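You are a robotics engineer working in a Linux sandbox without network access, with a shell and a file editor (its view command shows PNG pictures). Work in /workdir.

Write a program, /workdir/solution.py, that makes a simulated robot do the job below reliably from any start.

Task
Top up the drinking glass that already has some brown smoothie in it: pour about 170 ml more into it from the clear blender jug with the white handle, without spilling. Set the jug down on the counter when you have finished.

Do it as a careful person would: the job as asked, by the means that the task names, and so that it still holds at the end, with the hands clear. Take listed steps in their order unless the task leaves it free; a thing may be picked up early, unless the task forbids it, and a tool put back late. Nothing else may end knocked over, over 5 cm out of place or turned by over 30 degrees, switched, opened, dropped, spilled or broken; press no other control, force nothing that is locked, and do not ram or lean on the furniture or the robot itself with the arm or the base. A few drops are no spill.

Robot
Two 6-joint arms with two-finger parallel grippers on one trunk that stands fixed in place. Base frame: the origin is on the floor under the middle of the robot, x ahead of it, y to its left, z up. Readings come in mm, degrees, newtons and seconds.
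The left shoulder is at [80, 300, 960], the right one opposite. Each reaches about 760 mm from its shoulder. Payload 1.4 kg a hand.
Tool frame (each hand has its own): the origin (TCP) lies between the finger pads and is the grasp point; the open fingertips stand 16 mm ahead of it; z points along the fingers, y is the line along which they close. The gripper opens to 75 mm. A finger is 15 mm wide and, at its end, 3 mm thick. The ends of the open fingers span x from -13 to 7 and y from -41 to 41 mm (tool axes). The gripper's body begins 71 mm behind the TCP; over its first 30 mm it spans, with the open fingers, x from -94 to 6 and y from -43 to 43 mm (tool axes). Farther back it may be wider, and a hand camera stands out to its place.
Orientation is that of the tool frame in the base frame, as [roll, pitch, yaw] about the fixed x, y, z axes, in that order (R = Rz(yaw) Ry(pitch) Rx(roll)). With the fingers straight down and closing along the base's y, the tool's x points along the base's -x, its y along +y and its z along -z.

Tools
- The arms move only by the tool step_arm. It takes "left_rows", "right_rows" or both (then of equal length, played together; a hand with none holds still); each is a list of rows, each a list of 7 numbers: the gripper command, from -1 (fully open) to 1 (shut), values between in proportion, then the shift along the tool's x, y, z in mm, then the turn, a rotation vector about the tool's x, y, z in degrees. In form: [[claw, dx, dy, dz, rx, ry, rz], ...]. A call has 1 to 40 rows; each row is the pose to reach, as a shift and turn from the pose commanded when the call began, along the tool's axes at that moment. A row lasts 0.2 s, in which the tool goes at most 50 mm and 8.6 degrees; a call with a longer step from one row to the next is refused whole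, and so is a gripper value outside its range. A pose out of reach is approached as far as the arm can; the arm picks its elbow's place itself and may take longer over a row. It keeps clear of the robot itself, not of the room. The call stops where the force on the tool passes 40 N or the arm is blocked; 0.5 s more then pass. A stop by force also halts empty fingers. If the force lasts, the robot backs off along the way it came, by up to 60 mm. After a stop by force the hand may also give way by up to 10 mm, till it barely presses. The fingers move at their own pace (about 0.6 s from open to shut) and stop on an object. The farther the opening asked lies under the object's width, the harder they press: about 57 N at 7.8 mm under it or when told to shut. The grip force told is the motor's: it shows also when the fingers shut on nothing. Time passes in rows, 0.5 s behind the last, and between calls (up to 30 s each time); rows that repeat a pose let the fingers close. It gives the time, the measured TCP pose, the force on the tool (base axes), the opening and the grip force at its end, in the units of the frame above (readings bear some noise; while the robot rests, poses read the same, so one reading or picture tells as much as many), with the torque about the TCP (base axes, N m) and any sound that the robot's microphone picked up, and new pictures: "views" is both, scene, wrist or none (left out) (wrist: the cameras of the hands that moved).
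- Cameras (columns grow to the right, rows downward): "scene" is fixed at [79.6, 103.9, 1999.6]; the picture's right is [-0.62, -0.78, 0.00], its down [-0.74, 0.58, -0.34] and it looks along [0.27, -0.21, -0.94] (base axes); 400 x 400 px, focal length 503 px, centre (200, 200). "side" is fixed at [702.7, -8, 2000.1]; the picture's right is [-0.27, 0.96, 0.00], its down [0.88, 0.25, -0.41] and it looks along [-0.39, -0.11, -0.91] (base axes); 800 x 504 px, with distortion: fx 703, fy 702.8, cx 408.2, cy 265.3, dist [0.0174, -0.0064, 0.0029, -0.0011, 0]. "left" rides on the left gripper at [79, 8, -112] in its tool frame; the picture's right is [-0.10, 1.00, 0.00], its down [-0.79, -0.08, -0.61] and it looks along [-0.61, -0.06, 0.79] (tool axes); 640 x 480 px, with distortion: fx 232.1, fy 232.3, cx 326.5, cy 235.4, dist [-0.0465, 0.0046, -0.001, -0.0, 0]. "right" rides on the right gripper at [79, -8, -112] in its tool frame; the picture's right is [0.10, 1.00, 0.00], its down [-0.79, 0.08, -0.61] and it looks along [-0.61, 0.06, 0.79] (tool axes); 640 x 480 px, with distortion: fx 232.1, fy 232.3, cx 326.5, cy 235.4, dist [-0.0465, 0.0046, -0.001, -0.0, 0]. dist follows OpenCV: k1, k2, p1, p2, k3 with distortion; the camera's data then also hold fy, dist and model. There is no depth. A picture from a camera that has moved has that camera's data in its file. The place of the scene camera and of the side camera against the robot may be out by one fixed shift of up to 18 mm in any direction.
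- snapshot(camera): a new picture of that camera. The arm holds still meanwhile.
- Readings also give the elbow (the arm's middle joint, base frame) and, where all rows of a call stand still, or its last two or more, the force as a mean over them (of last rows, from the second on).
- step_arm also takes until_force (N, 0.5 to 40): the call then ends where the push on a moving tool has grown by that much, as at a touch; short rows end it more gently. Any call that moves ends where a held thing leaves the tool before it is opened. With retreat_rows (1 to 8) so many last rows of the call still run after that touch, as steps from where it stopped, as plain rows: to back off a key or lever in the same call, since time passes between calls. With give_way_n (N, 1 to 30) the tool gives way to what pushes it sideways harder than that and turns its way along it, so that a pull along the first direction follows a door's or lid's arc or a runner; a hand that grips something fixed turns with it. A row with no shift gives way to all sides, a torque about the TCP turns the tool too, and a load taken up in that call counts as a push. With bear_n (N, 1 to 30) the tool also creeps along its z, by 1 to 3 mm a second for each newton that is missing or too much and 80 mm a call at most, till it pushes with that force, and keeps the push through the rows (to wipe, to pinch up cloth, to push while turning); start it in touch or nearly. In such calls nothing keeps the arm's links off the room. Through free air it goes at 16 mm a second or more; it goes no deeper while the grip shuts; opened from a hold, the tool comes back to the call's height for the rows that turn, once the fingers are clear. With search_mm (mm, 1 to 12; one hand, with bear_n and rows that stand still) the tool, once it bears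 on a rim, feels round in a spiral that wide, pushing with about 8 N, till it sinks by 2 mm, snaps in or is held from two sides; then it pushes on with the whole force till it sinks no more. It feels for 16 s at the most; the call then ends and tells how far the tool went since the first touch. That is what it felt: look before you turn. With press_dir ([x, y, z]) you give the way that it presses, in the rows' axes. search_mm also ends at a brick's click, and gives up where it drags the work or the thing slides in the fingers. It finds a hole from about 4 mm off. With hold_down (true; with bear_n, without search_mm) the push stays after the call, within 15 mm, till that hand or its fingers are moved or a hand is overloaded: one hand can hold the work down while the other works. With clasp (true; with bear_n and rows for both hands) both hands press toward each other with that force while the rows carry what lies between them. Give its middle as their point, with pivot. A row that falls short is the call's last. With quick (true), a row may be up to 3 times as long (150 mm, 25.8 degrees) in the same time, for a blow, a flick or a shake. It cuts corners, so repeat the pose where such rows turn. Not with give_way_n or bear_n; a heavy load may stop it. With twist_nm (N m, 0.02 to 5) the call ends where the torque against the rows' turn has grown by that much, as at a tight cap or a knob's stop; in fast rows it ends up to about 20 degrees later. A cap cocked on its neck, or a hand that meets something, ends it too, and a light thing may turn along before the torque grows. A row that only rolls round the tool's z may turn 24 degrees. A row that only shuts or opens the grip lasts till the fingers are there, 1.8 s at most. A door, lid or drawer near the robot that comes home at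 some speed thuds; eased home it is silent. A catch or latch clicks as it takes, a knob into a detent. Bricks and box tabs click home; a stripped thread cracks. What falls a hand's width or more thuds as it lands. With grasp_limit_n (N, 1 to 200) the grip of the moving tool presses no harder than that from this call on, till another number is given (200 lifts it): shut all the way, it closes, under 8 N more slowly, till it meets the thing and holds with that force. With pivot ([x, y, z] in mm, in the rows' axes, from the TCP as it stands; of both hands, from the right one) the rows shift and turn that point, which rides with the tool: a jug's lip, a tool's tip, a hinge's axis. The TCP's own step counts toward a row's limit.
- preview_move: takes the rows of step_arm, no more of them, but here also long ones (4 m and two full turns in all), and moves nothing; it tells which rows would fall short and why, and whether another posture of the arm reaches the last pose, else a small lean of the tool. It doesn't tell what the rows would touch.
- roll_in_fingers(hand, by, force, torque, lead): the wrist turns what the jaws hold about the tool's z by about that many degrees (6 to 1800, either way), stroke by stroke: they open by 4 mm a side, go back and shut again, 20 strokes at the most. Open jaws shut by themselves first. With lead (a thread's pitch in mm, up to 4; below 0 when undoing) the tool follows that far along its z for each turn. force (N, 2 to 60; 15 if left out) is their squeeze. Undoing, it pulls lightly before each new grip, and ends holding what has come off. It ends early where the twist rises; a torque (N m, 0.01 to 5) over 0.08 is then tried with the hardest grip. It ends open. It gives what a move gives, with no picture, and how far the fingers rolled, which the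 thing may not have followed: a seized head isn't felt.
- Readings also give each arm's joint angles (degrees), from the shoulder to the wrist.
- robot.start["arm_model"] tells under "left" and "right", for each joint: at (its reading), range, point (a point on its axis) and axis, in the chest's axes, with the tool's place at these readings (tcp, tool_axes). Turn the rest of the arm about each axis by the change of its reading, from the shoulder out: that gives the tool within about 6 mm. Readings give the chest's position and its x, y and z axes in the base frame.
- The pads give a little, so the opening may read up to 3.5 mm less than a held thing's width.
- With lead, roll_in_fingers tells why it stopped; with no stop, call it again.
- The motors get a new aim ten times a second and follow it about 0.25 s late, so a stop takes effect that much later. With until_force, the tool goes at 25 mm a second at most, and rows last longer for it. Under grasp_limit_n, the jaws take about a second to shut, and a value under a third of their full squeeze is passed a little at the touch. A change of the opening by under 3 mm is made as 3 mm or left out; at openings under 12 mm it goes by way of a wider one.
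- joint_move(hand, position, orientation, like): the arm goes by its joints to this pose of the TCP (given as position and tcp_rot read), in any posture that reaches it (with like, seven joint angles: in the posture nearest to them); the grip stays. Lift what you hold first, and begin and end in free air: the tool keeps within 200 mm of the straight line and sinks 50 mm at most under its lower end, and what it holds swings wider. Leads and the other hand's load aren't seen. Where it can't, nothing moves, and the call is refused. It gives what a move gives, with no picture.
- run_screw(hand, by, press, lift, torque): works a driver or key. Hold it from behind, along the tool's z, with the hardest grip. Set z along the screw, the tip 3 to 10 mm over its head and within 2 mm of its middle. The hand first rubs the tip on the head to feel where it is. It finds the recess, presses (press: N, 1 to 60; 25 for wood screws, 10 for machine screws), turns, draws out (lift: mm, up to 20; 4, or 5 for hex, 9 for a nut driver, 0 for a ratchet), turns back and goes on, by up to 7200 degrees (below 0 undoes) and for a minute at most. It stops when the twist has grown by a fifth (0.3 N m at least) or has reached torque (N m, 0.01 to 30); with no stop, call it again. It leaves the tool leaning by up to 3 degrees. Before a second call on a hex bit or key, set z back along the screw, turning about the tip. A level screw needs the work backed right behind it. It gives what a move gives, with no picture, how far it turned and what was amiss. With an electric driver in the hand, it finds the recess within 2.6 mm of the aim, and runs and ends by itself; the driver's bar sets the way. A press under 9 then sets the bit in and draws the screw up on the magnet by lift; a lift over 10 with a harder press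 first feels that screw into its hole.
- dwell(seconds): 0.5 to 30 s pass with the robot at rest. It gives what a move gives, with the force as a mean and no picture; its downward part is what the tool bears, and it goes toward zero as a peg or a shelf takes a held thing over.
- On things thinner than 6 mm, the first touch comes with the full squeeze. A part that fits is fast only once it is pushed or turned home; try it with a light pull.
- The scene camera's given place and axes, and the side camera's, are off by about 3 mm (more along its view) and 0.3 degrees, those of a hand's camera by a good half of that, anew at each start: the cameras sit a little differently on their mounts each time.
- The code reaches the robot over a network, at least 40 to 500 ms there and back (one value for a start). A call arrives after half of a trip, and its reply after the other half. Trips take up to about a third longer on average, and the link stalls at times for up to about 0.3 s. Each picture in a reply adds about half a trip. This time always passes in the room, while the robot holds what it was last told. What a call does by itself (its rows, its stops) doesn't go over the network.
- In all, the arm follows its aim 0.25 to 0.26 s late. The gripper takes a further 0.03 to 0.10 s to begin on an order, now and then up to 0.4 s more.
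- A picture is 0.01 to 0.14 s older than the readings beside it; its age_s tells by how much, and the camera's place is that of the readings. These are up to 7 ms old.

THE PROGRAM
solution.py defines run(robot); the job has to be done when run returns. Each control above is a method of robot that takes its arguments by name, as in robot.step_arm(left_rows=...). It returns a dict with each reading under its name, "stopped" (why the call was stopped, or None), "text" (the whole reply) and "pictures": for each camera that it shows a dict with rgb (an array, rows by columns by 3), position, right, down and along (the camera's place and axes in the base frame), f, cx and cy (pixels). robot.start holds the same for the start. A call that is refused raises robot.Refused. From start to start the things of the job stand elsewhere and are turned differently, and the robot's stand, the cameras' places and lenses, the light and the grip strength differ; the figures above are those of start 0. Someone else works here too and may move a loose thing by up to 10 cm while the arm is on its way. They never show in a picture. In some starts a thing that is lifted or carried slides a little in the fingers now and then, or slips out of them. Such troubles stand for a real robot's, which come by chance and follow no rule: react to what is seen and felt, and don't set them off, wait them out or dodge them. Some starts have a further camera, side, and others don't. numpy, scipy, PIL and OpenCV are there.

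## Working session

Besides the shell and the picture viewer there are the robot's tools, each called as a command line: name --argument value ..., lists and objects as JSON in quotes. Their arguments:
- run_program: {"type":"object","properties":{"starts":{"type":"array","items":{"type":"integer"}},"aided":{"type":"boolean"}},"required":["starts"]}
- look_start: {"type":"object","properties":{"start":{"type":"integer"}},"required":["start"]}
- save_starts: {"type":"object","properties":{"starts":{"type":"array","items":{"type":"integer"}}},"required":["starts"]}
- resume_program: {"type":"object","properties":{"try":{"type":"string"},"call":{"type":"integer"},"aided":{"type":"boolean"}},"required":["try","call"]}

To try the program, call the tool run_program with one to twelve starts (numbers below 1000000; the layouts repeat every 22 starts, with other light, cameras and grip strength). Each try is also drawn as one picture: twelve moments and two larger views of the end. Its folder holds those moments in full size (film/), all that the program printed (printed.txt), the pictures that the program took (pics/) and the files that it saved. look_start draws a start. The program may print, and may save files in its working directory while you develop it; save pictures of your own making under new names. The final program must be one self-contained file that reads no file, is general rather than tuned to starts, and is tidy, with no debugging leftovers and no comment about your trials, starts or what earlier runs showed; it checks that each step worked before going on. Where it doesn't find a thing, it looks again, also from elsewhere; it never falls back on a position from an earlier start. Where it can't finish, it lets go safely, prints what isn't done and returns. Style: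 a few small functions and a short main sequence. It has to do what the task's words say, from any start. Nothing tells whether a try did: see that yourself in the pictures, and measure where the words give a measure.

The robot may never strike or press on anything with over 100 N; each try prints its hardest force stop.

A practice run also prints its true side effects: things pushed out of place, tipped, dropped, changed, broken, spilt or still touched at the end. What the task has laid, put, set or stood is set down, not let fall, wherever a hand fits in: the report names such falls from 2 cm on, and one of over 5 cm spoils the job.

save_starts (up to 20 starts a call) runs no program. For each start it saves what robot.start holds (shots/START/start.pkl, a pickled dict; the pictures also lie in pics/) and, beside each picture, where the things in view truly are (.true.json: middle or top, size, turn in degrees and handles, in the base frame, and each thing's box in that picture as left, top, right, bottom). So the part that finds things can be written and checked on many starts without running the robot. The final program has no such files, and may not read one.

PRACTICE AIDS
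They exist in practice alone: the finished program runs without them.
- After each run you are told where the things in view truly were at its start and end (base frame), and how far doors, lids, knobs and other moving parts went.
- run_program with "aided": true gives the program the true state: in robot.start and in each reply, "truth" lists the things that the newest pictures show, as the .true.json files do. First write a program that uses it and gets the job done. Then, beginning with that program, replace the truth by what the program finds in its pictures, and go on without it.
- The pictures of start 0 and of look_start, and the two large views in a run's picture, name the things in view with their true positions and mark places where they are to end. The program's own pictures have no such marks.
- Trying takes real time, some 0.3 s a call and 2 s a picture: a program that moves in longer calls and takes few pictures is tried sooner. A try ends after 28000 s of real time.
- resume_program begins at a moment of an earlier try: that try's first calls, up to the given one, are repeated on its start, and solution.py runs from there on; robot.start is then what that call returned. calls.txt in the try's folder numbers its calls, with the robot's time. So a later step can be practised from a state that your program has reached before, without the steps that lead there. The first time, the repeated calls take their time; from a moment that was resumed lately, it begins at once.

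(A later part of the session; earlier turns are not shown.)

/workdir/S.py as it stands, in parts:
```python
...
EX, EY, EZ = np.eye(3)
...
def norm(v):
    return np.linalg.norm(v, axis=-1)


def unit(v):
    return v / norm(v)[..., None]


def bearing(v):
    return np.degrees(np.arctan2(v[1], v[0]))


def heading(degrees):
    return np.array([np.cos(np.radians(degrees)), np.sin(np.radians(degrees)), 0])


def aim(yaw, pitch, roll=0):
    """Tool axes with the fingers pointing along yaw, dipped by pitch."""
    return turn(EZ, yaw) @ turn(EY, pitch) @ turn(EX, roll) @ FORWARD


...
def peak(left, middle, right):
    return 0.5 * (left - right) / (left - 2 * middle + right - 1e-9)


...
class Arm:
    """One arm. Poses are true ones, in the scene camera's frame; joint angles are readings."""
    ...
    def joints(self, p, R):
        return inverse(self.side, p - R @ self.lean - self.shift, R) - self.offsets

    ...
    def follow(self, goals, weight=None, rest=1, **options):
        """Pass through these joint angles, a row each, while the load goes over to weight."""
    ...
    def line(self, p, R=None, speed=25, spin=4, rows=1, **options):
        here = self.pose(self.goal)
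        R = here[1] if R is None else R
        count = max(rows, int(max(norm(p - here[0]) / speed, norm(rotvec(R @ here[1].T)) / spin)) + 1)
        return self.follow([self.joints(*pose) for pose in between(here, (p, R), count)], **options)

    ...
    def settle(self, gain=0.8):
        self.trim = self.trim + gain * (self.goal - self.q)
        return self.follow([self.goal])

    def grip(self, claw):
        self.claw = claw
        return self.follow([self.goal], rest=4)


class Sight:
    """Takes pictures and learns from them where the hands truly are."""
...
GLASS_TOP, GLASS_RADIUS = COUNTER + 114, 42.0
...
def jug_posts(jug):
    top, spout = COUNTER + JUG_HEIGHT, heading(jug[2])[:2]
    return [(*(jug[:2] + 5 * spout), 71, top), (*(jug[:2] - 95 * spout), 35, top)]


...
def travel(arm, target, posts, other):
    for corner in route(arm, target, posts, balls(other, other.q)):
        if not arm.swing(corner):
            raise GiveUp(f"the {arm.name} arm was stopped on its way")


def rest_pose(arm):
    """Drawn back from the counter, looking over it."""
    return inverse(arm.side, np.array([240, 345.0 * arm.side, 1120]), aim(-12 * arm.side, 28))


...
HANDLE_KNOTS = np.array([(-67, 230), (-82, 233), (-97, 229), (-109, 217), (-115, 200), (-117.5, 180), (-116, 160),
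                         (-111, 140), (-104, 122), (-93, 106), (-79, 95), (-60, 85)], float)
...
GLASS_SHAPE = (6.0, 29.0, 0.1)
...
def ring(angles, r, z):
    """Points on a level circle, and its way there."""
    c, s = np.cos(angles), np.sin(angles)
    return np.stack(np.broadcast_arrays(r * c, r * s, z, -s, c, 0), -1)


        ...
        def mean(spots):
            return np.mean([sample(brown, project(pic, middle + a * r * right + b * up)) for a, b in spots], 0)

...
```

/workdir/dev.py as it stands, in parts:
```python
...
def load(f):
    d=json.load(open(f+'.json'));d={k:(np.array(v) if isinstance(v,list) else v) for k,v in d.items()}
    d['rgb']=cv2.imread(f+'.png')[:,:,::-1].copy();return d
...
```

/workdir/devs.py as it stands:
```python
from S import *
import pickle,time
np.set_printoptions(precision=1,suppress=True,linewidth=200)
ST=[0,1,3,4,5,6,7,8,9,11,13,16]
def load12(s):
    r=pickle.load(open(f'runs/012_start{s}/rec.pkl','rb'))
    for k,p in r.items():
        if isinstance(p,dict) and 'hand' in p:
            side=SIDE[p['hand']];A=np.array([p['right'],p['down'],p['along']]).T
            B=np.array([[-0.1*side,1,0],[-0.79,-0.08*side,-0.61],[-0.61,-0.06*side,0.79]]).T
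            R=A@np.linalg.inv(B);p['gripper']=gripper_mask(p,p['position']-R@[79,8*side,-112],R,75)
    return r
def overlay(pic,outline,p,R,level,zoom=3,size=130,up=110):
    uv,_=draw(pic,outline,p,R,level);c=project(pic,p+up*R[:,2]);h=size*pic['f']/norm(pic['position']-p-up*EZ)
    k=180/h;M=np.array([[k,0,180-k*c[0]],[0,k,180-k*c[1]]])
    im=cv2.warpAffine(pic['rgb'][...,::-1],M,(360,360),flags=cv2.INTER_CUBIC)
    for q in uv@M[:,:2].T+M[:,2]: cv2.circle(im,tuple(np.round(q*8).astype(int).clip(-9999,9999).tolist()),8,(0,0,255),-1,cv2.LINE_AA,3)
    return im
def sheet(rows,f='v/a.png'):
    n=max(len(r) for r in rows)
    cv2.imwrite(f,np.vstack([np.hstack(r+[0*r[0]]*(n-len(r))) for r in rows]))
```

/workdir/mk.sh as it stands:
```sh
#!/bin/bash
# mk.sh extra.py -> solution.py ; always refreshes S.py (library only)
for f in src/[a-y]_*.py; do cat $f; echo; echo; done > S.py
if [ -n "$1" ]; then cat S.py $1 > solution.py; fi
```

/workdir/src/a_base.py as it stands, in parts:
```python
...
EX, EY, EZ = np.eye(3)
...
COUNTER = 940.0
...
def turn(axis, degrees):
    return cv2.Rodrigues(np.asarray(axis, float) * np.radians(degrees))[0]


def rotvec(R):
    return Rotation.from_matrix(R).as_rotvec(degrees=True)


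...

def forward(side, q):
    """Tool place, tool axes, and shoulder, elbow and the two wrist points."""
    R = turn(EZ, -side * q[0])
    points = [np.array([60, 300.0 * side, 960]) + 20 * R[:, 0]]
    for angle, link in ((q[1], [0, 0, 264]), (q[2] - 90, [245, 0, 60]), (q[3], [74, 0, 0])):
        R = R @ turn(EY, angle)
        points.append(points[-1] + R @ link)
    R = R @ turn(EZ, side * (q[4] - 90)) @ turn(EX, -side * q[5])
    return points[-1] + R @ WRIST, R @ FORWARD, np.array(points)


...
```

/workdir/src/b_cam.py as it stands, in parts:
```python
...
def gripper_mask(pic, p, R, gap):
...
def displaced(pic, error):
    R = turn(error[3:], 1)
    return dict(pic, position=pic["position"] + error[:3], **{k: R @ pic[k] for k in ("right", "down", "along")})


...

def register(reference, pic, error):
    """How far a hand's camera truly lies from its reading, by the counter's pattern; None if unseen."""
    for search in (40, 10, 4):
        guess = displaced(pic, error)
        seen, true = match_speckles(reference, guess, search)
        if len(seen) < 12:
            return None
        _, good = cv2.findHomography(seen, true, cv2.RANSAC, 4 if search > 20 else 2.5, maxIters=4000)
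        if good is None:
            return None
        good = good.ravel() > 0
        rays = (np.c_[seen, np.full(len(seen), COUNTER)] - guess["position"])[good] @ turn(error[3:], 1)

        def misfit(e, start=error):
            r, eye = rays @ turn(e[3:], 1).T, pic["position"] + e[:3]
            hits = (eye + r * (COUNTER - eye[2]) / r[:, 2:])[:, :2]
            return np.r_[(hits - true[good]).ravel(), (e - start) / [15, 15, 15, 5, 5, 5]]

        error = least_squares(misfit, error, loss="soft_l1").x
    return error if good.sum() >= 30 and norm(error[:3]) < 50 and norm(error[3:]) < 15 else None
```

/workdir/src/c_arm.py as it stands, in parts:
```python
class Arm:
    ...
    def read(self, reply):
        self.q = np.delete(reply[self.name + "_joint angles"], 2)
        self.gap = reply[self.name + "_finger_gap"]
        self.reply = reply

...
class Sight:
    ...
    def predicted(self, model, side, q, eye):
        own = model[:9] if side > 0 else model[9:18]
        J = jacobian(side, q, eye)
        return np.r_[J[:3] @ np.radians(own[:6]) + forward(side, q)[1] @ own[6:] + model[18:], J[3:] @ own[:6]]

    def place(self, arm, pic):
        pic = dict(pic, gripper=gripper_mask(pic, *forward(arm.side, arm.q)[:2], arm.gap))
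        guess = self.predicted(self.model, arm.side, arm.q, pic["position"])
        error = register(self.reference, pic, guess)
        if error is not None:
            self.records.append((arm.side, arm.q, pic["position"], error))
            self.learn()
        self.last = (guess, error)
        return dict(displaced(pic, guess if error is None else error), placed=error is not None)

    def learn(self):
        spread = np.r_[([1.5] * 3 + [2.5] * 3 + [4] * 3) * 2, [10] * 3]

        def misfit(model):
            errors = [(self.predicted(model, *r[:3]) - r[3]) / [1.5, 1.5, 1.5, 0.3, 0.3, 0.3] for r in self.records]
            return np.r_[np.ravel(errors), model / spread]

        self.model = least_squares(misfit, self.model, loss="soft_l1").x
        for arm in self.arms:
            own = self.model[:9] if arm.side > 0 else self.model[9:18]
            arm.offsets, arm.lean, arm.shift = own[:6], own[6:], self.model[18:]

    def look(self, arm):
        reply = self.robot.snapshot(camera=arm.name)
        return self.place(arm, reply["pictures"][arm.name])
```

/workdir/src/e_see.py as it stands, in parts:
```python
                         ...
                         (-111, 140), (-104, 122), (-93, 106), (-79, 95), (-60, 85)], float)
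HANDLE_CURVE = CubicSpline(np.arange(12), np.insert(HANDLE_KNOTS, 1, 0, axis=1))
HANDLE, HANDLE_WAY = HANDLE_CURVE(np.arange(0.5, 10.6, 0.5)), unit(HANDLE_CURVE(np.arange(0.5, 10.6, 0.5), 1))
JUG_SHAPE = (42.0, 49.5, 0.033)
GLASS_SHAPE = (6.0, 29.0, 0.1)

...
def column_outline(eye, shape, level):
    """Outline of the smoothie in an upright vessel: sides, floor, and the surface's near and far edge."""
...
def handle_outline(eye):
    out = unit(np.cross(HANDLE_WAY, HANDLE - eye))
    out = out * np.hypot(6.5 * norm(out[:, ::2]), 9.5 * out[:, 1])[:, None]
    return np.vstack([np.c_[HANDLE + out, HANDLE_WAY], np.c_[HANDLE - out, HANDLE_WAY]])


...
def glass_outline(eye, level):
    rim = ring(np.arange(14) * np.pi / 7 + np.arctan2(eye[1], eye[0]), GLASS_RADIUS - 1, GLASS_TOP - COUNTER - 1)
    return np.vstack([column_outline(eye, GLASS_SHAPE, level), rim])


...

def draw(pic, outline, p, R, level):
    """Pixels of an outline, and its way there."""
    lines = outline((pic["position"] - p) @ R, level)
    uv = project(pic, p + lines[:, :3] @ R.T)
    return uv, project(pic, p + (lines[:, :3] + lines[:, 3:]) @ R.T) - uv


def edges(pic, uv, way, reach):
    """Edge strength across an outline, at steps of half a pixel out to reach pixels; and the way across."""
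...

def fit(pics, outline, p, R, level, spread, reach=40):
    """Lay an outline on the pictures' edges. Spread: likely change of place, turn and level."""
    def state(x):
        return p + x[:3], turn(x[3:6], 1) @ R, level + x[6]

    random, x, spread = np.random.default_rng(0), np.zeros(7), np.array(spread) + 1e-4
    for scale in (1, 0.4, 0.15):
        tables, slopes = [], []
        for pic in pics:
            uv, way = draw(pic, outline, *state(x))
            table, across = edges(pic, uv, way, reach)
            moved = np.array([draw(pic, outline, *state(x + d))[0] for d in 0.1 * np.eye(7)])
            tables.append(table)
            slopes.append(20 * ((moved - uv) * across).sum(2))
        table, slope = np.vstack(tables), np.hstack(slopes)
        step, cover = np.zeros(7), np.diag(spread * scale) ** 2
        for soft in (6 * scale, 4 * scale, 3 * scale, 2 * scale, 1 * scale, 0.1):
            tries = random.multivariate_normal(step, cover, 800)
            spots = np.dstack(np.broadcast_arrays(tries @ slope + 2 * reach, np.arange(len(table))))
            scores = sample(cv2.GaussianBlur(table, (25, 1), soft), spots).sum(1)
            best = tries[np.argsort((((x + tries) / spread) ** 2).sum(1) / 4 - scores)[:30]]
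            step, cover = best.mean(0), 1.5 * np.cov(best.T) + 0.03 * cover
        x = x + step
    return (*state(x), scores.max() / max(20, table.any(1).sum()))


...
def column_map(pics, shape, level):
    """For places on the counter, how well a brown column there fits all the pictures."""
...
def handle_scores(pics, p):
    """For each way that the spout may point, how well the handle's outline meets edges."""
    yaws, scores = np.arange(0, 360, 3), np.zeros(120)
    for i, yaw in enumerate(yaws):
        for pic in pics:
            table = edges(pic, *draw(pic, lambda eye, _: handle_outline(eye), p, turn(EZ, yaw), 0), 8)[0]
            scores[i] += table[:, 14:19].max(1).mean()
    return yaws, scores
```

```bash
cd /workdir; python3 - <<'E'
s=open('src/a_base.py').read()
s=s.replace('''def forward(''','''def compose(a, b):
    """Pose b, given in the axes of pose a, in the axes that a is given in. A pose is (place, axes)."""
    return a[0] + a[1] @ b[0], a[1] @ b[1]


def undo(a):
    return -a[1].T @ a[0], a[1].T


def upright(x, y, yaw, lift=0.0):
    return np.array([x, y, COUNTER + lift]), turn(EZ, yaw)


def forward(''',1)
open('src/a_base.py','w').write(s)

s=open('src/b_cam.py').read()
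s=s.replace('''    return dict(pic, position=pic["position"] + error[:3], **{k: R @ pic[k] for k in ("right", "down", "along")})''',
'''    eye, (p, tool) = pic["position"] + error[:3], pic["tool"]
    axes = {k: R @ pic[k] for k in ("right", "down", "along")}
    return dict(pic, position=eye, tool=(eye + R @ (p - pic["position"]), R @ tool), **axes)''')
s=s.replace('''def register(reference, pic, error):
''','''def register(reference, pic, error):
''')
open('src/b_cam.py','w').write(s)

s=open('src/c_arm.py').read()
a=s.index('    def place(self');b=s.index('    def learn')
s=s[:a]+'''    def place(self, arm, pic, anew=True):
        """The picture with its camera where it truly is."""
        tool = forward(arm.side, arm.q)[:2]
        pic = dict(pic, tool=tool, gripper=gripper_mask(pic, *tool, arm.gap))
        guess = self.predicted(self.model, arm.side, arm.q, pic["position"])
        for nod in (0, 3, -3, 6, -6) if anew else ():
            error = register(self.reference, pic, guess + np.r_[0, 0, 0, nod * pic["right"]])
            if error is not None:
                if not arm.weight:
                    self.records.append((arm.side, arm.q, pic["position"], error))
                    self.learn()
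                return dict(displaced(pic, error), placed=True)
        return dict(displaced(pic, guess), placed=False)

'''+s[b:]
s=s.replace('''    def look(self, arm):
        reply = self.robot.snapshot(camera=arm.name)
        return self.place(arm, reply["pictures"][arm.name])''','''    def look(self, arm, anew=True):
        reply = self.robot.snapshot(camera=arm.name)
        return self.place(arm, reply["pictures"][arm.name], anew)''')
open('src/c_arm.py','w').write(s)

s=open('src/e_see.py').read()
s=s.replace('''def draw(pic, outline, p, R, level):''','''def draw(pic, outline, pose, level):''').replace('''    lines = outline((pic["position"] - p) @ R, level)''','''    p, R = pose
    lines = outline((pic["position"] - p) @ R, level)''')
s=s.replace('''def fit(pics, outline, p, R, level, spread, reach=40):
    """Lay an outline on the pictures' edges. Spread: likely change of place, turn and level."""
    def state(x):
        return p + x[:3], turn(x[3:6], 1) @ R, level + x[6]
''','''def fit(pics, outline, pose, level, spread, pivot=np.zeros(3), reach=40):
    """Lay an outline on the pictures' edges. Spread: likely change of place, turn about pivot, and level."""
    def state(x):
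        R = turn(x[3:6], 1)
        return compose(pose, (x[:3] + pivot - R @ pivot, R)), level + x[6]
''')
s=s.replace("p, turn(EZ, yaw), 0), 8)","(p, turn(EZ, yaw)), 0), 8)")
open('src/e_see.py','w').write(s)
s=open('devs.py').read()
s=s.replace("def overlay(pic,outline,p,R,level,zoom=3,size=130,up=110):\n    uv,_=draw(pic,outline,p,R,level)","def overlay(pic,outline,pose,level,size=130,up=110):\n    p,R=pose;uv,_=draw(pic,outline,pose,level)")
s=s.replace("p['gripper']=","p['tool']=(p['position']-R@[79,8*side,-112],R);p['gripper']=")
s+='''
def full(pic,outline,pose,level,k=1,rows=340):
    uv,_=draw(pic,outline,pose,level);im=cv2.resize(pic['rgb'][:rows,:,::-1],None,fx=k,fy=k,interpolation=cv2.INTER_CUBIC)
    for q in (uv+.5)*k-.5: cv2.circle(im,tuple(np.round(q*8).astype(int).clip(-99999,99999).tolist()),8,(0,0,255),-1,cv2.LINE_AA,3)
    return im
'''
open('devs.py','w').write(s)
E
./mk.sh; cat > p5.py <<'E'
from devs import *
rows=[]
for s in ST:
    r=load12(s)
    pics=[r[k] for k in ('scene','left','right')]
    P,m=column_map(pics,JUG_SHAPE,105);pj=P[np.unravel_index(m.argmax(),m.shape)]
    (p,_),lv,s1=fit(pics,lambda e,l:column_outline(e,JUG_SHAPE,l),(pj,np.eye(3)),102,[15,15,0,0,0,0,8])
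    y,sc=handle_scores(pics,p);b=y[sc.argmax()]
    jug,lv,s3=fit(pics,jug_outline,(p,turn(EZ,b)),lv,[5,5,0,0,0,4,4]);o=f'{s}'
    for k in ('near','pre'):
        if k in r:
            j2,l2,sc=fit([r[k]],jug_outline,jug,lv,[6,6,4,1,1,3,1],pivot=np.array([-117,0,170.]))
            d=compose(undo(jug),j2);o+=f' {k} {compose(d,(np.array([-117,0,170.]),np.eye(3)))[0]-[-117,0,170]} {rotvec(d[1])} {l2-lv:.1f} {sc:.2f}'
            if k=='pre': rows.append(full(r[k],jug_outline,j2,l2))
    print(o)
sheet([rows[i:i+3] for i in range(0,len(rows),3)])
E
python3 p5.py
```

```text
0 near [0.2 6.9 0.2] [-1.  -0.  -2.4] -0.7 0.61 pre [-3.6  7.6 -2.3] [ 0.3  0.3 -3.3] 0.4 0.55
1 near [ 0.5 -5.6 -1.8] [ 1.4 -0.2  4.8] -1.5 0.53 pre [-0.3 -0.7  1.3] [ 0.8 -0.3  2. ] -1.2 0.52
3 near [ 2.1  6.1 -0.3] [-1.1  0.1 -1.7] -0.0 0.54 pre [ 0.5  7.  -3. ] [ 0.4  0.6 -1.6] 1.1 0.56
4 near [ 0.5 -2.9  0.4] [0.9 0.3 1.9] -0.1 0.44
5 near [-0.4  1.2 -0.2] [1.3 0.2 1.3] -1.0 0.56 pre [-1.2  4.3 -2.1] [ 0.1 -0.6  1.1] 1.3 0.58
6 near [-0.3  0.6  1.3] [1.2 0.2 0.6] -1.6 0.52 pre [-1.3 -5.6  0.4] [ 0.5 -0.4  3.6] 0.4 0.52
7 near [ 1.1 -1.4 -2.7] [-0.2 -0.5 -1.5] -1.9 0.52 pre [ 3.4 -4.8 -0.6] [ 1.  -0.3 -0.9] -1.7 0.65
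8 near [ 0.9  5.3 -0.5] [-1.  -0.  -3.2] -0.9 0.58 pre [0.2 0.8 2.1] [ 0.4 -0.  -0.5] -1.3 0.62
9
11 near [ -6.7 -11.1   8.1] [-1.9 -1.1 -0.8] 1.0 0.45 pre [ -6.4 -10.5  11.1] [-0.9 -0.9  2.9] 1.8 0.49
13 near [ 1.7 -3.2 -3.8] [-0.4 -1.2 -0.1] -0.9 0.48 pre [ 2.1 -5.2  1.4] [-0.5 -1.5  0.9] -0.8 0.51
16 near [2.4 2.4 0.7] [-0.9  0.1 -0.1] -0.3 0.43 pre [0.5 1.  3.6] [-0.9  0.1  1.6] -0.0 0.54
```

View /workdir/v/a.png

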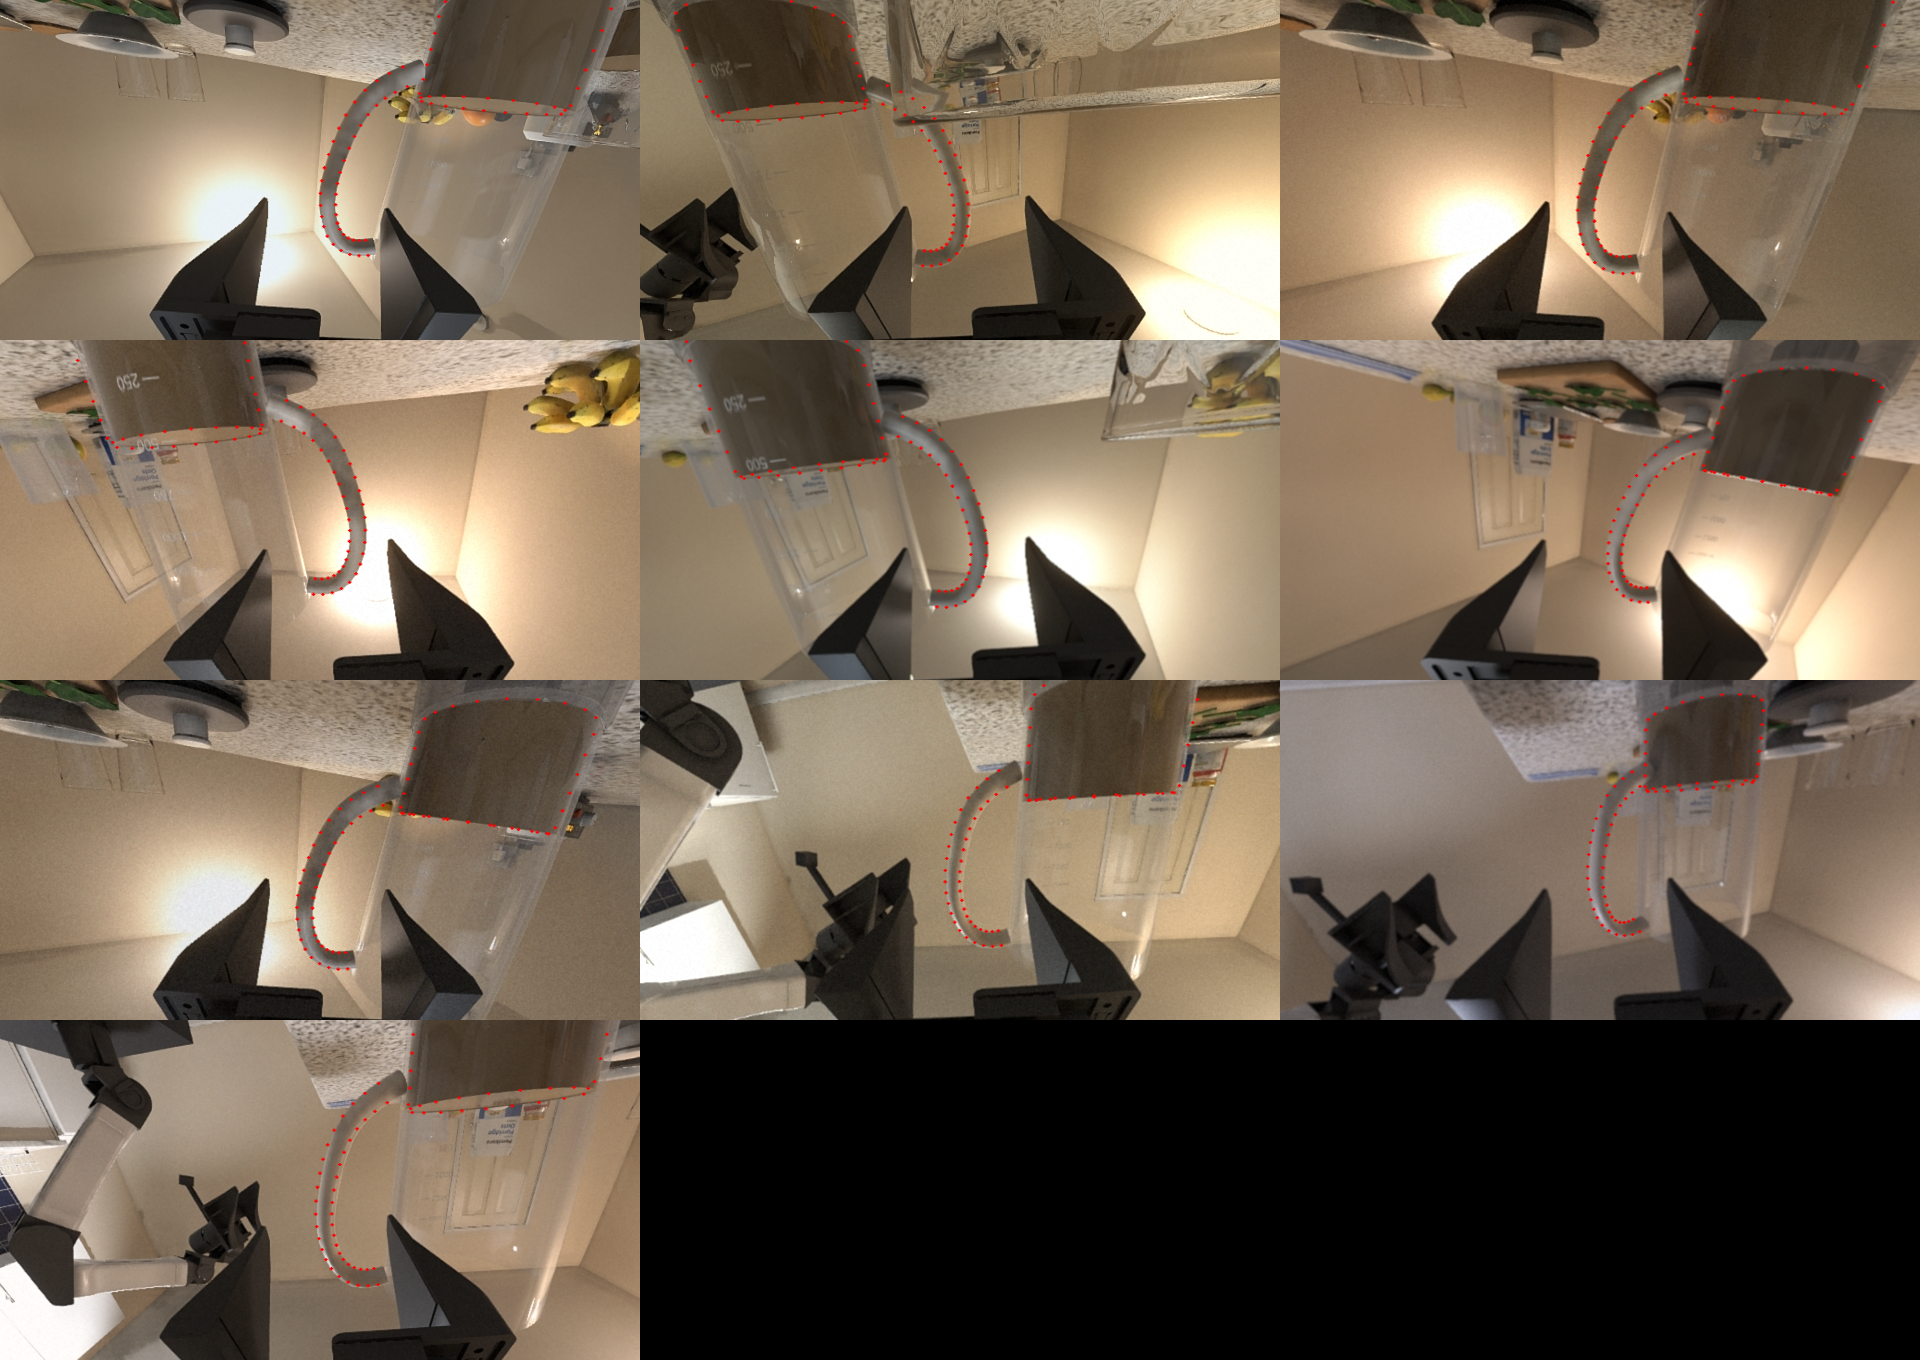

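```bash
cd /workdir; cat > p6.py <<'E'
from devs import *
import S
from scipy.sparse import lil_matrix
np.set_printoptions(precision=2)
K0=S.HANDLE_KNOTS.copy();T=np.gradient(K0,axis=0);N=unit(T[:,::-1]*[1,-1])
data=[]
for s in ST:
    if s==9: continue
    r=load12(s);pics=[r[k] for k in ('scene','left','right')]
    P,m=column_map(pics,JUG_SHAPE,105);pj=P[np.unravel_index(m.argmax(),m.shape)]
    P,m=column_map(pics,GLASS_SHAPE,36);m[norm(P-pj)<100]=0;pg=P[np.unravel_index(m.argmax(),m.shape)]
    (p,_),lv,s1=fit(pics,lambda e,l:column_outline(e,JUG_SHAPE,l),(pj,np.eye(3)),102,[15,15,0,0,0,0,8])
    y,sc=handle_scores(pics,p);b=y[sc.argmax()]
    pics+=[r[k] for k in ('near','glass','side') if k in r and r[k].get('placed',False)]
    jug,lv,s3=fit(pics,jug_outline,(p,turn(EZ,b)),lv,[5,5,0,0,0,4,4])
    g,lg,_=fit(pics,glass_outline,(pg,np.eye(3)),41,[10,10,0,0,0,0,5])
    data.append((pics,np.r_[jug[0][:2],bearing(jug[1][:,0]),lv,g[0][:2],lg]))
def shape(z):
    K=K0+N*z[:12,None];C=CubicSpline(np.arange(12),np.insert(K,1,0,axis=1));t=np.arange(0.5,10.6,0.5);H,W=C(t),unit(C(t,1))
    def jo(eye,l):
        out=unit(np.cross(W,H-eye));out=out*np.hypot(z[12]*norm(out[:,::2]),z[13]*out[:,1])[:,None]
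        return np.vstack([np.c_[H+out,W],np.c_[H-out,W],column_outline(eye,(z[14],z[15],z[16]/100),l)])
    def go(eye,l):
        return np.vstack([column_outline(eye,(z[17],z[18],z[19]/100),l),ring(np.arange(14)*np.pi/7+np.arctan2(eye[1],eye[0]),z[20],z[21])])
    return jo,go,K
z=np.r_[np.zeros(12),6.5,9.5,42,49.5,3.3,6,29,10,41,113];z0=z.copy()
X=np.array([d[1] for d in data]);npic=sum(len(d[0]) for d in data);E=np.zeros((npic,6))
def preds(z,X,E):
    jo,go,_=shape(z);out=[];k=0
    for (pics,_),x in zip(data,X):
        for p in pics:
            R=turn(E[k,3:],1);q=dict(p,position=p['position']+E[k,:3],**{a:R@p[a] for a in ('right','down','along')});k+=1
            a=draw(q,jo,upright(*x[:3]),x[3]);b=draw(q,go,upright(x[4],x[5],0),x[6])
            out.append((p,np.vstack([a[0],b[0]]),np.vstack([a[1],b[1]])))
    return out
owner=[i for i,d in enumerate(data) for _ in d[0]]
for it in range(4):
    obs=[]
    for p,uv,way in preds(z,X,E):
        tb,ac=edges(p,uv,way,8);band=cv2.GaussianBlur(tb,(7,1),1.2)[:,11:22];i=band.argmax(1);ok=(i>0)&(i<10)&(band.max(1)>0.2);i=i.clip(1,9);n=np.arange(len(i))
        off=(i-5+peak(band[n,i-1],band[n,i],band[n,i+1]).clip(-1,1))/2
        obs.append((uv+off[:,None]*ac,ac*ok[:,None]))
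    def f(v):
        z,X,E=v[:22],v[22:22+7*len(data)].reshape(-1,7),v[22+7*len(data):].reshape(-1,6)
        return np.r_[np.concatenate([((uv-o[0])*o[1]).sum(1)/0.7 for (_,uv,_),o in zip(preds(z,X,E),obs)]),(z-z0)/4,(E/[1,1,1,.15,.15,.15]).ravel()]
    v=np.r_[z,X.ravel(),E.ravel()];m=len(obs[0][0]);sp=lil_matrix((len(f(v)),len(v)),dtype=int);sp[:m*npic,:22]=1
    for k,i in enumerate(owner): sp[k*m:k*m+m,22+7*i:29+7*i]=1;sp[k*m:k*m+m,22+7*len(data)+6*k:28+7*len(data)+6*k]=1
    for j in range(22): sp[m*npic+j,j]=1
    for j in range(6*npic): sp[m*npic+22+j,22+7*len(data)+j]=1
    r=least_squares(f,v,jac_sparsity=sp,loss='soft_l1',max_nfev=8,x_scale='jac',diff_step=None);v=r.x
    z,X,E=v[:22],v[22:22+7*len(data)].reshape(-1,7),v[22+7*len(data):].reshape(-1,6)
    print(r.cost,z)
print(shape(z)[2].round(1).tolist());print(X[:,3],X[:,6],E.mean(0),E.std(0))
E
time python3 p6.py
```

```text
1835.4057456688834 [ -0.18  -1.04  -0.84  -1.79  -1.31  -1.68  -2.6   -2.52  -2.05  -0.94  -0.16   0.54   6.94   9.86  44.64  49.36   5.36   6.89  29.64   9.61  41.69 113.38]
1769.2806610339958 [ -0.42  -1.07  -1.01  -2.28  -1.69  -2.19  -3.18  -3.12  -2.65  -1.36  -0.38   0.32   6.97   9.88  45.16  49.26   6.24   7.15  29.86   9.23  41.96 113.6 ]
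1747.9173402637318 [ -0.39  -1.03  -0.98  -2.35  -1.71  -2.24  -3.22  -3.15  -2.65  -1.4   -0.39   0.29   6.98   9.88  45.22  49.3    6.3    7.22  29.95   9.09  42.   113.61]
1721.3188485375358 [ -0.35  -0.98  -0.93  -2.32  -1.66  -2.22  -3.18  -3.14  -2.64  -1.38  -0.36   0.1    6.99   9.86  45.27  49.3    6.39   7.32  29.98   8.98  41.97 113.66]
[[-67.1, 229.7], [-82.0, 232.0], [-96.5, 228.2], [-107.0, 215.8], [-113.4, 199.6], [-115.3, 179.9], [-112.9, 160.5], [-108.0, 140.9], [-101.7, 123.2], [-92.0, 106.9], [-78.8, 95.3], [-60.0, 84.9]]
[100.88  94.44  96.08 107.36  97.85 107.71 107.49 100.81 106.    99.08  99.41] [41.75 41.64 41.65 40.9  41.26 41.53 40.86 41.4  41.09 40.87 41.51] [-0.03 -0.06 -0.04  0.01  0.03  0.01] [0.83 0.82 0.7  0.08 0.08 0.1 ]
real	0m30.953s
user	0m33.685s
sys	0m0.290s
```

```bash
cd /workdir; python3 - <<'E'
s=open('src/e_see.py').read()
a=s.index('HANDLE_KNOTS');b=s.index('HANDLE_CURVE =')
s=s[:a]+'''HANDLE_KNOTS = np.array([(-67, 230), (-82, 232), (-96.5, 228), (-107, 216), (-113.4, 200), (-115.2, 180), (-113, 160.5),
                         (-108.2, 141), (-101.7, 123), (-92, 107), (-79, 95), (-60, 85)])
'''+s[b:]
s=s.replace('(42.0, 49.5, 0.033)','(45.3, 49.3, 0.064)').replace('(6.0, 29.0, 0.1)','(7.3, 30.0, 0.09)').replace('6.5 * norm','7 * norm').replace('9.5 * out','10 * out')
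s=s.replace('GLASS_RADIUS - 1, GLASS_TOP - COUNTER - 1','GLASS_RADIUS, GLASS_TOP - COUNTER')
s+='''

def find_things(pics):
    """The jug's pose and level, and the glass's; None where the pictures do not show both well."""
    places, scores = column_map(pics, JUG_SHAPE, 102)
    jug = (places[np.unravel_index(scores.argmax(), scores.shape)], np.eye(3))
    jug, level, _ = fit(pics, lambda eye, z: column_outline(eye, JUG_SHAPE, z), jug, 102, [15, 15, 0, 0, 0, 0, 8])
    yaws, scores = handle_scores(pics, jug[0])
    jug, level, good = fit(pics, jug_outline, (jug[0], turn(EZ, yaws[scores.argmax()])), level, [5, 5, 0, 0, 0, 4, 4])
    places, scores = column_map(pics, GLASS_SHAPE, 40)
    scores[norm(places - jug[0]) < 100] = 0
    glass = (places[np.unravel_index(scores.argmax(), scores.shape)], np.eye(3))
    glass, depth, fair = fit(pics, glass_outline, glass, 40, [10, 10, 0, 0, 0, 0, 8])
    return jug, level, glass[0], depth, good, fair
'''
open('src/e_see.py','w').write(s)
E
cat > hdr.py <<'E'
import builtins,functools,pickle
np.set_printoptions(precision=1,suppress=True,linewidth=200)
print=lambda *a:builtins.print(*a,file=open('log.txt','a'),flush=True)
def thing(r,name): return [t for t in r['truth'] if name in t['name']][0]
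E
cat hdr.py - > x3.py <<'E'
def run(robot):
    L,A=Arm(robot,'left'),Arm(robot,'right');S=Sight(robot,(L,A));rec=[]
    for a,o in ((L,A),(A,L)):
        if a.q[2]>105: a.line(a.pose()[0]+[-30,0,130])
        travel(a,rest_pose(a),[],o)
    pics=[S.look(L),S.look(A),robot.snapshot(camera='scene')['pictures']['scene']]
    jug,level,glass,depth,*sc=find_things(pics);print(jug[0],bearing(jug[1][:,0]),level,sc)
    home=jug
    def truth(tag):
        t=thing(robot.snapshot(camera='scene'),'jug');P=forward(-1,A.q);C=forward(-1,A.command)
        print('  ',tag,'yaw',t['yaw'],'tilt',t['tilt'],t['centre'],t['foot_top_z'],'gap',A.gap,'lag',round(norm(P[0]-C[0])),'err',A.pose()[0]-A.pose(A.goal)[0])
    def ho(eye,l): return np.vstack([handle_outline(eye),column_outline(eye,JUG_SHAPE,l)[:21]])
    first=True
    for z,deep,pitch,skew in PARAMS:
        print('==',z,deep,pitch,skew)
        G=np.array([np.interp(z,HANDLE_KNOTS[:4:-1,1],HANDLE_KNOTS[:4:-1,0]),0,z]);R=aim(-(90-skew),pitch);grip=(G+deep*R[:,2],R)
        A.claw=-0.25
        for back in (75,45):
            p,R=compose(jug,grip)
            if first: travel(A,A.joints(p-back*R[:,2],R),jug_posts(np.r_[jug[0][:2],bearing(jug[1][:,0])]),L);first=False
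            else: A.line(p-back*R[:,2],R)
            A.settle();pic=S.look(A,False)
            jug,lv,sc=fit([pic],jug_outline,jug,level,[6,6,4,1,1,3,1],G);print('   pre',jug[0],rotvec(jug[1]),round(sc,2))
        A.line(*compose(jug,grip),speed=12);A.settle()
        def inhand(tag,grip,spread=[5,5,5,3,3,3,0]):
            pic=S.look(A,False);j,lv,sc=fit([pic],ho,compose(pic['tool'],undo(grip)),level,spread,G)
            g=compose(undo(j),pic['tool']);rec.append((tag,pic,j,lv))
            print('   ',tag,'grip shift',g[0]-G,'jug turn',rotvec(grip0[1]@g[1].T),round(sc,2));return g
        grip0=grip;grip=inhand('open',grip);truth('open')
        A.grip(1);grip=inhand('shut',grip);truth('shut')
        p,R=A.pose(A.goal);A.centre=compose(undo(grip),(np.array([0,0,95.]),np.eye(3)))[0]
        if not A.line(p+[0,0,50],rows=14,weight=10.3): break
        A.settle();grip=inhand('lift',grip);truth('lift')
        yaw=bearing(jug[1][:,0]);lip=np.array([75,0,245.])
        def pose(t):
            R=turn(EZ,yaw)@turn(EY,t);return compose((jug[0]+[0,0,50+60*np.sin(np.radians(t))]+heading(yaw)*-60*np.sin(np.radians(t)),R),grip)
        A.line(*pose(0));truth('level')
        if not A.follow([A.joints(*pose(t)) for t in np.arange(2,51,2)]): break
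        A.settle();g2=inhand('tilt',grip);truth('tilt')
        if not A.follow([A.joints(*pose(t)) for t in np.arange(48,-1,-2)]): break
        A.settle();grip=inhand('back',grip);truth('back')
        jug=upright(*home[0][:2],bearing(home[1][:,0]))
        p,R=compose(jug,grip)
        A.line(p+[0,0,12],R,speed=8);A.settle();truth('low')
        if not A.line(p,R,rows=4,rest=0): break
        A.trim*=0
        A.line(p,R,rows=10,weight=0);truth('down')
        A.grip(-0.25);truth('open');A.line(p-75*R[:,2],R,speed=15);truth('out')
    pickle.dump(rec,open('rec.pkl','wb'))
PARAMS=[(178,6,10,0),(168,6,10,0),(178,0,10,0),(168,12,0,0),(178,6,10,25)]
E
./mk.sh x3.py
```

```text
(no output)
```

run_program --starts '[15]' --aided true

```text
start 15: the program ran to its end; ended at 27 s after 19 calls; force stops 0; side effects: jug is still touched; picture: runs/013_start15/film.png
truly, at the start (base frame, mm): blender jug middle [559.0, -155.0, 1063.0], turned 85.0 degrees; patterned glass middle [513.0, 59.0, 997.0], turned 89.0 degrees; top left drawer middle [624.0, 445.0, 813.0], slid to 0.0 (shut 0.0, open 475.0); pulse button middle [653.0, 540.0, 986.0], slid to -0.0 (shut 0.0, open 4.0)
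truly, at the end (base frame, mm): blender jug middle [541.0, -167.0, 1070.0], turned 85.0 degrees; patterned glass middle [513.0, 59.0, 997.0], turned 89.0 degrees; spinach leaf middle [693.0, -413.0, 960.0], turned -101.0 degrees; blender lid middle [780.0, -270.0, 964.0], turned -90.0 degrees; spinach leaf middle [768.0, -374.0, 959.0], turned 21.0 degrees; spinach leaf middle [767.0, -441.0, 959.0], turned 38.0 degrees; wooden board middle [735.0, -472.0, 948.0], turned -90.0 degrees; spinach leaf middle [706.0, -536.0, 958.0], turned -124.0 degrees; spinach leaf middle [784.0, -488.0, 960.0], turned -128.0 degrees; spinach leaf middle [769.0, -578.0, 960.0], turned 14.0 degrees
truly, parts that move: top left drawer slides from 0 (shut) to 475 (open) mm: 0 at the start, 0 to 0 on the way, 0 at the end; pulse button slides from 0 (shut) to 4 (open) mm: -0 at the start, -0 to -0 on the way, -0 at the end
```

```bash
cd /workdir; cat runs/013_start15/log.txt; cat > p7.py <<'E'
from devs import *
import sys
rec=pickle.load(open(sys.argv[1]+'/rec.pkl','rb'))[int(sys.argv[2]):int(sys.argv[3])]
ims=[full(p,jug_outline,j,l) for t,p,j,l in rec]
sheet([ims[i:i+3] for i in range(0,len(ims),3)])
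E
python3 p7.py runs/013_start15 0 9
```

```text
[ 567.4 -127.5  940. ] 86.08043730888335 107.63474458085663 [np.float64(0.4352850313755336), np.float64(0.4454010544211681)]
== 178 6 10 0
   pre [ 578.2 -135.3  941. ] [-0.5 -0.4 83.9] 0.63
   pre [ 575.4 -138.5  941.2] [ 0.1  0.8 83.8] 0.67
    open grip shift [ 0.4 -6.4 -1.3] jug turn [0.4 0.1 0.4] 0.61
   open yaw 85.0 tilt 0 [559.0, -155.0, 1063.0] [940.0, 1185.0] gap 47.1 lag 2 err [ 1.2 -0.1  1.2]
    shut grip shift [ 0.9 -5.  -4. ] jug turn [ 1.2 -2.1  0.5] 0.45
   shut yaw 83.0 tilt 2 [560.0, -156.0, 1064.0] [936.0, 1191.0] gap 16.5 lag 4 err [ 0.7 -1.4 -1.7]
STOP stopped in row 15 (right hand): the arm was blocked; the commanded pose is now the measured one
```

View /workdir/v/a.png

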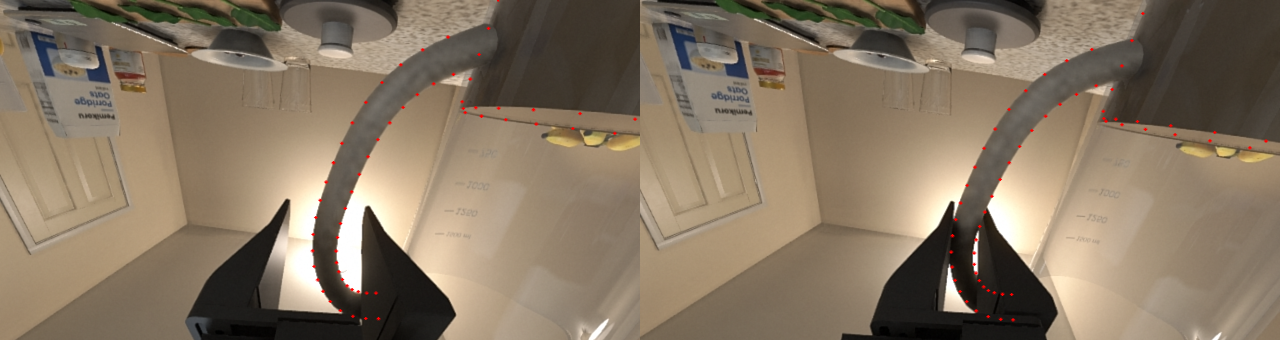

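```bash
cd /workdir; python3 - <<'E'
s=open('x3.py').read()
s=s.replace('''        if not A.line(p+[0,0,50],rows=14,weight=10.3): break
''','''        ok=True
        for k in range(1,8):
            ok=ok and A.line(p+[0,0,50*k/7],rows=2,weight=10.3*k/7,rest=0)
            P=forward(-1,A.q);C=forward(-1,A.command)
            print('     ',k,A.q-A.command,round(norm(P[0]-C[0])),round(norm(rotvec(P[1]@C[1].T)),1),A.pose()[0]-p,A.reply['right_ft_force'],A.reply['t'])
        if not ok: break
''')
open('x3.py','w').write(s)
E
./mk.sh x3.py
```

```text
(no output)
```

run_program --starts '[15]' --aided true

```text
start 15: the program ran to its end; ended at 49 s after 35 calls; force stops 0; side effects: jug is still touched; picture: runs/014_start15/film.png
truly, at the start (base frame, mm): blender jug middle [559.0, -155.0, 1063.0], turned 85.0 degrees; patterned glass middle [513.0, 59.0, 997.0], turned 89.0 degrees; top left drawer middle [624.0, 445.0, 813.0], slid to 0.0 (shut 0.0, open 475.0); pulse button middle [653.0, 540.0, 986.0], slid to -0.0 (shut 0.0, open 4.0)
truly, at the end (base frame, mm): blender jug middle [547.0, -171.0, 1066.0], turned 82.0 degrees; patterned glass middle [513.0, 59.0, 997.0], turned 89.0 degrees; spinach leaf middle [693.0, -413.0, 960.0], turned -101.0 degrees; blender lid middle [780.0, -270.0, 964.0], turned -90.0 degrees; spinach leaf middle [768.0, -374.0, 959.0], turned 21.0 degrees; spinach leaf middle [767.0, -441.0, 959.0], turned 38.0 degrees; wooden board middle [735.0, -472.0, 948.0], turned -90.0 degrees; spinach leaf middle [706.0, -536.0, 958.0], turned -124.0 degrees; spinach leaf middle [784.0, -488.0, 960.0], turned -128.0 degrees; spinach leaf middle [769.0, -578.0, 960.0], turned 14.0 degrees
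truly, parts that move: top left drawer slides from 0 (shut) to 475 (open) mm: 0 at the start, 0 to 0 on the way, 0 at the end; pulse button slides from 0 (shut) to 4 (open) mm: -0 at the start, -0 to -0 on the way, -0 at the end
```

```bash
cd /workdir; cat runs/014_start15/log.txt
```

```text
[ 567.5 -127.6  940. ] 86.0146780433461 107.30836254568467 [np.float64(0.4298876494556755), np.float64(0.4514398925102219)]
== 178 6 10 0
   pre [ 575.5 -135.9  940.8] [ 0.2  0.7 83.1] 0.64
   pre [ 574.6 -138.4  941.6] [ 0.2  0.9 83.8] 0.67
    open grip shift [ 0.4 -5.8 -2. ] jug turn [-0.3 -0.1  0.5] 0.62
   open yaw 85.0 tilt 0 [559.0, -155.0, 1063.0] [940.0, 1185.0] gap 47.1 lag 4 err [0.4 0.1 0.4]
    shut grip shift [ 0.9 -3.9 -3.2] jug turn [ 0.7 -1.9  1. ] 0.46
   shut yaw 84.0 tilt 1 [559.0, -157.0, 1063.0] [938.0, 1188.0] gap 16.8 lag 6 err [-0.1 -1.5 -0.9]
      1 [ 0.3  0.6  1.7  2.   0.4 -2.1] 27 5.4 [ 1.2 -0.   0.5] [-3.0, 0.0, -4.7] 24.1
      2 [ 0.3  1.3  2.5  4.5  0.5 -3. ] 50 9.7 [ 0.6 -0.1  1.5] [-7.7, -1.7, -8.6] 25.2
      3 [ 0.1  1.8  3.4  7.1  0.6 -3.8] 71 14.0 [-0.6 -1.8  3.9] [-5.8, -1.5, -10.5] 26.3
      4 [ 0.2  2.5  4.1  9.8  0.8 -4.7] 94 18.4 [-1.2 -1.3  5.8] [-2.1, -0.3, -8.5] 27.4
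      5 [ 0.1  3.   4.2 13.1  0.8 -5.7] 112 22.8 [-2.6 -2.2 11.2] [-3.7, -0.7, -12.9] 28.6
      6 [ 0.3  3.3  4.5 13.7  1.1 -6.5] 119 24.3 [-0.6 -0.6 28.4] [-3.4, -0.7, -15.6] 29.7
      7 [ 0.2  3.7  4.1 14.3  0.9 -6.5] 124 25.0 [ 2.3  0.6 48.5] [-8.4, -2.1, -16.3] 30.8
STOP stopped in row 2 (right hand): the arm was blocked; the commanded pose is now the measured one
    lift grip shift [ 1.1 -2.  -3.8] jug turn [ 1.  -1.8  2.9] 0.41
   lift yaw 86.0 tilt 7 [543.0, -167.0, 1070.0] [936.0, 1203.0] gap 16.8 lag 0 err [0. 0. 0.]
   level yaw 83.0 tilt 4 [553.0, -161.0, 1066.0] [937.0, 1195.0] gap 16.8 lag 38 err [  0.7  -1.8 -38.3]
    tilt grip shift [ 0.8 -2.8 -4.7] jug turn [ 1.6 -1.2  3.8] 0.38
   tilt yaw 86.0 tilt 51 [568.0, -92.0, 1106.0] [949.0, 1263.0] gap 16.8 lag 47 err [  6.8   5.1 -21.9]
STOP stopped in row 26 (right hand): the arm was blocked; the commanded pose is now the measured one
```

```bash
cd /workdir; python3 - <<'E'
s=open('x3.py').read()
a=s.index('        ok=True');b=s.index('        A.settle();grip=inhand(\'lift\'')
s=s[:a]+"        if not A.line(p+[0,0,50],rows=14,weight=10.3,rest=0): break\n"+s[b:]
s=s.replace("'err',","A.q-A.command,'err',")
s=s[:s.index('PARAMS=[')]+'PARAMS=[(178,3,20,0),(178,0,28,0),(170,3,20,0),(185,0,20,0),(178,8,20,0),(178,3,20,25)]\n'
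open('x3.py','w').write(s)
E
./mk.sh x3.py
```

```text
(no output)
```

run_program --starts '[15]' --aided true

```text
start 15: the program ran to its end; ended at 44 s after 29 calls; force stops 0; side effects: jug is still touched; picture: runs/015_start15/film.png
truly, at the start (base frame, mm): blender jug middle [559.0, -155.0, 1063.0], turned 85.0 degrees; patterned glass middle [513.0, 59.0, 997.0], turned 89.0 degrees; top left drawer middle [624.0, 445.0, 813.0], slid to 0.0 (shut 0.0, open 475.0); pulse button middle [653.0, 540.0, 986.0], slid to -0.0 (shut 0.0, open 4.0)
truly, at the end (base frame, mm): blender jug middle [578.0, -179.0, 1066.0], turned 84.0 degrees; patterned glass middle [513.0, 59.0, 997.0], turned 89.0 degrees; spinach leaf middle [693.0, -413.0, 960.0], turned -101.0 degrees; blender lid middle [780.0, -270.0, 964.0], turned -90.0 degrees; spinach leaf middle [768.0, -374.0, 959.0], turned 21.0 degrees; spinach leaf middle [767.0, -441.0, 959.0], turned 38.0 degrees; wooden board middle [735.0, -472.0, 948.0], turned -90.0 degrees; spinach leaf middle [706.0, -536.0, 958.0], turned -124.0 degrees; spinach leaf middle [784.0, -488.0, 960.0], turned -128.0 degrees; spinach leaf middle [769.0, -578.0, 960.0], turned 14.0 degrees; berry dish middle [935.0, -455.0, 960.0], turned -90.0 degrees; jabuticaba berry middle [935.0, -484.0, 957.0], turned -41.0 degrees
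truly, parts that move: top left drawer slides from 0 (shut) to 475 (open) mm: 0 at the start, 0 to 0 on the way, 0 at the end; pulse button slides from 0 (shut) to 4 (open) mm: -0 at the start, -0 to -0 on the way, -0 at the end
```

```bash
cd /workdir; cat runs/015_start15/log.txt
```

```text
[ 567.6 -127.5  940. ] 86.08152315252858 107.25680134251901 [np.float64(0.4336706710793239), np.float64(0.4502251094125749)]
== 178 3 20 0
   pre [ 575.8 -135.4  942.4] [-0.5 -0.3 84.6] 0.6
   pre [ 575.3 -138.4  943.1] [-0.3  0.1 84.4] 0.66
    open grip shift [ 0.6 -2.4 -2.7] jug turn [-0.1 -0.4 -0.4] 0.6
   open yaw 85.0 tilt 0 [559.0, -155.0, 1063.0] [940.0, 1185.0] gap 47.1 lag 5 [ 0.3 -0.5  1.   0.1  0.2  0.1] err [-0.1  0.6 -1.2]
    shut grip shift [ 1.4 -1.4 -4.5] jug turn [ 0.4 -2.  -0.3] 0.41
   shut yaw 84.0 tilt 2 [560.0, -157.0, 1063.0] [938.0, 1189.0] gap 17.7 lag 6 [ 0.3 -0.3  0.9  0.4  0.4 -0.8] err [-0.1 -0.6 -3.1]
    lift grip shift [ 1.  -0.9 -3.8] jug turn [ 0.9 -1.   0.2] 0.4
   lift yaw 84.0 tilt 2 [562.0, -157.0, 1113.0] [986.0, 1239.0] gap 17.7 lag 112 [-0.   3.2  4.3 13.2  1.5 -6.4] err [ 0.2 -0.2  0.9]
STOP stopped in row 2 (right hand): the arm was blocked; the commanded pose is now the measured one
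   level yaw 86.0 tilt 9 [540.0, -170.0, 1071.0] [935.0, 1207.0] gap 17.7 lag 0 [0. 0. 0. 0. 0. 0.] err [0. 0. 0.]
    tilt grip shift [ 0.3 -2.5 -4. ] jug turn [ 2.1 -1.   1.3] 0.41
   tilt yaw 94.0 tilt 45 [560.0, -96.0, 1101.0] [935.0, 1266.0] gap 17.7 lag 32 [ -5.7  -6.1   3.9   5.8 -13.9  12.9] err [  7.9  -8.8 -25.7]
STOP stopped in row 26 (right hand): the arm was blocked; the commanded pose is now the measured one
```

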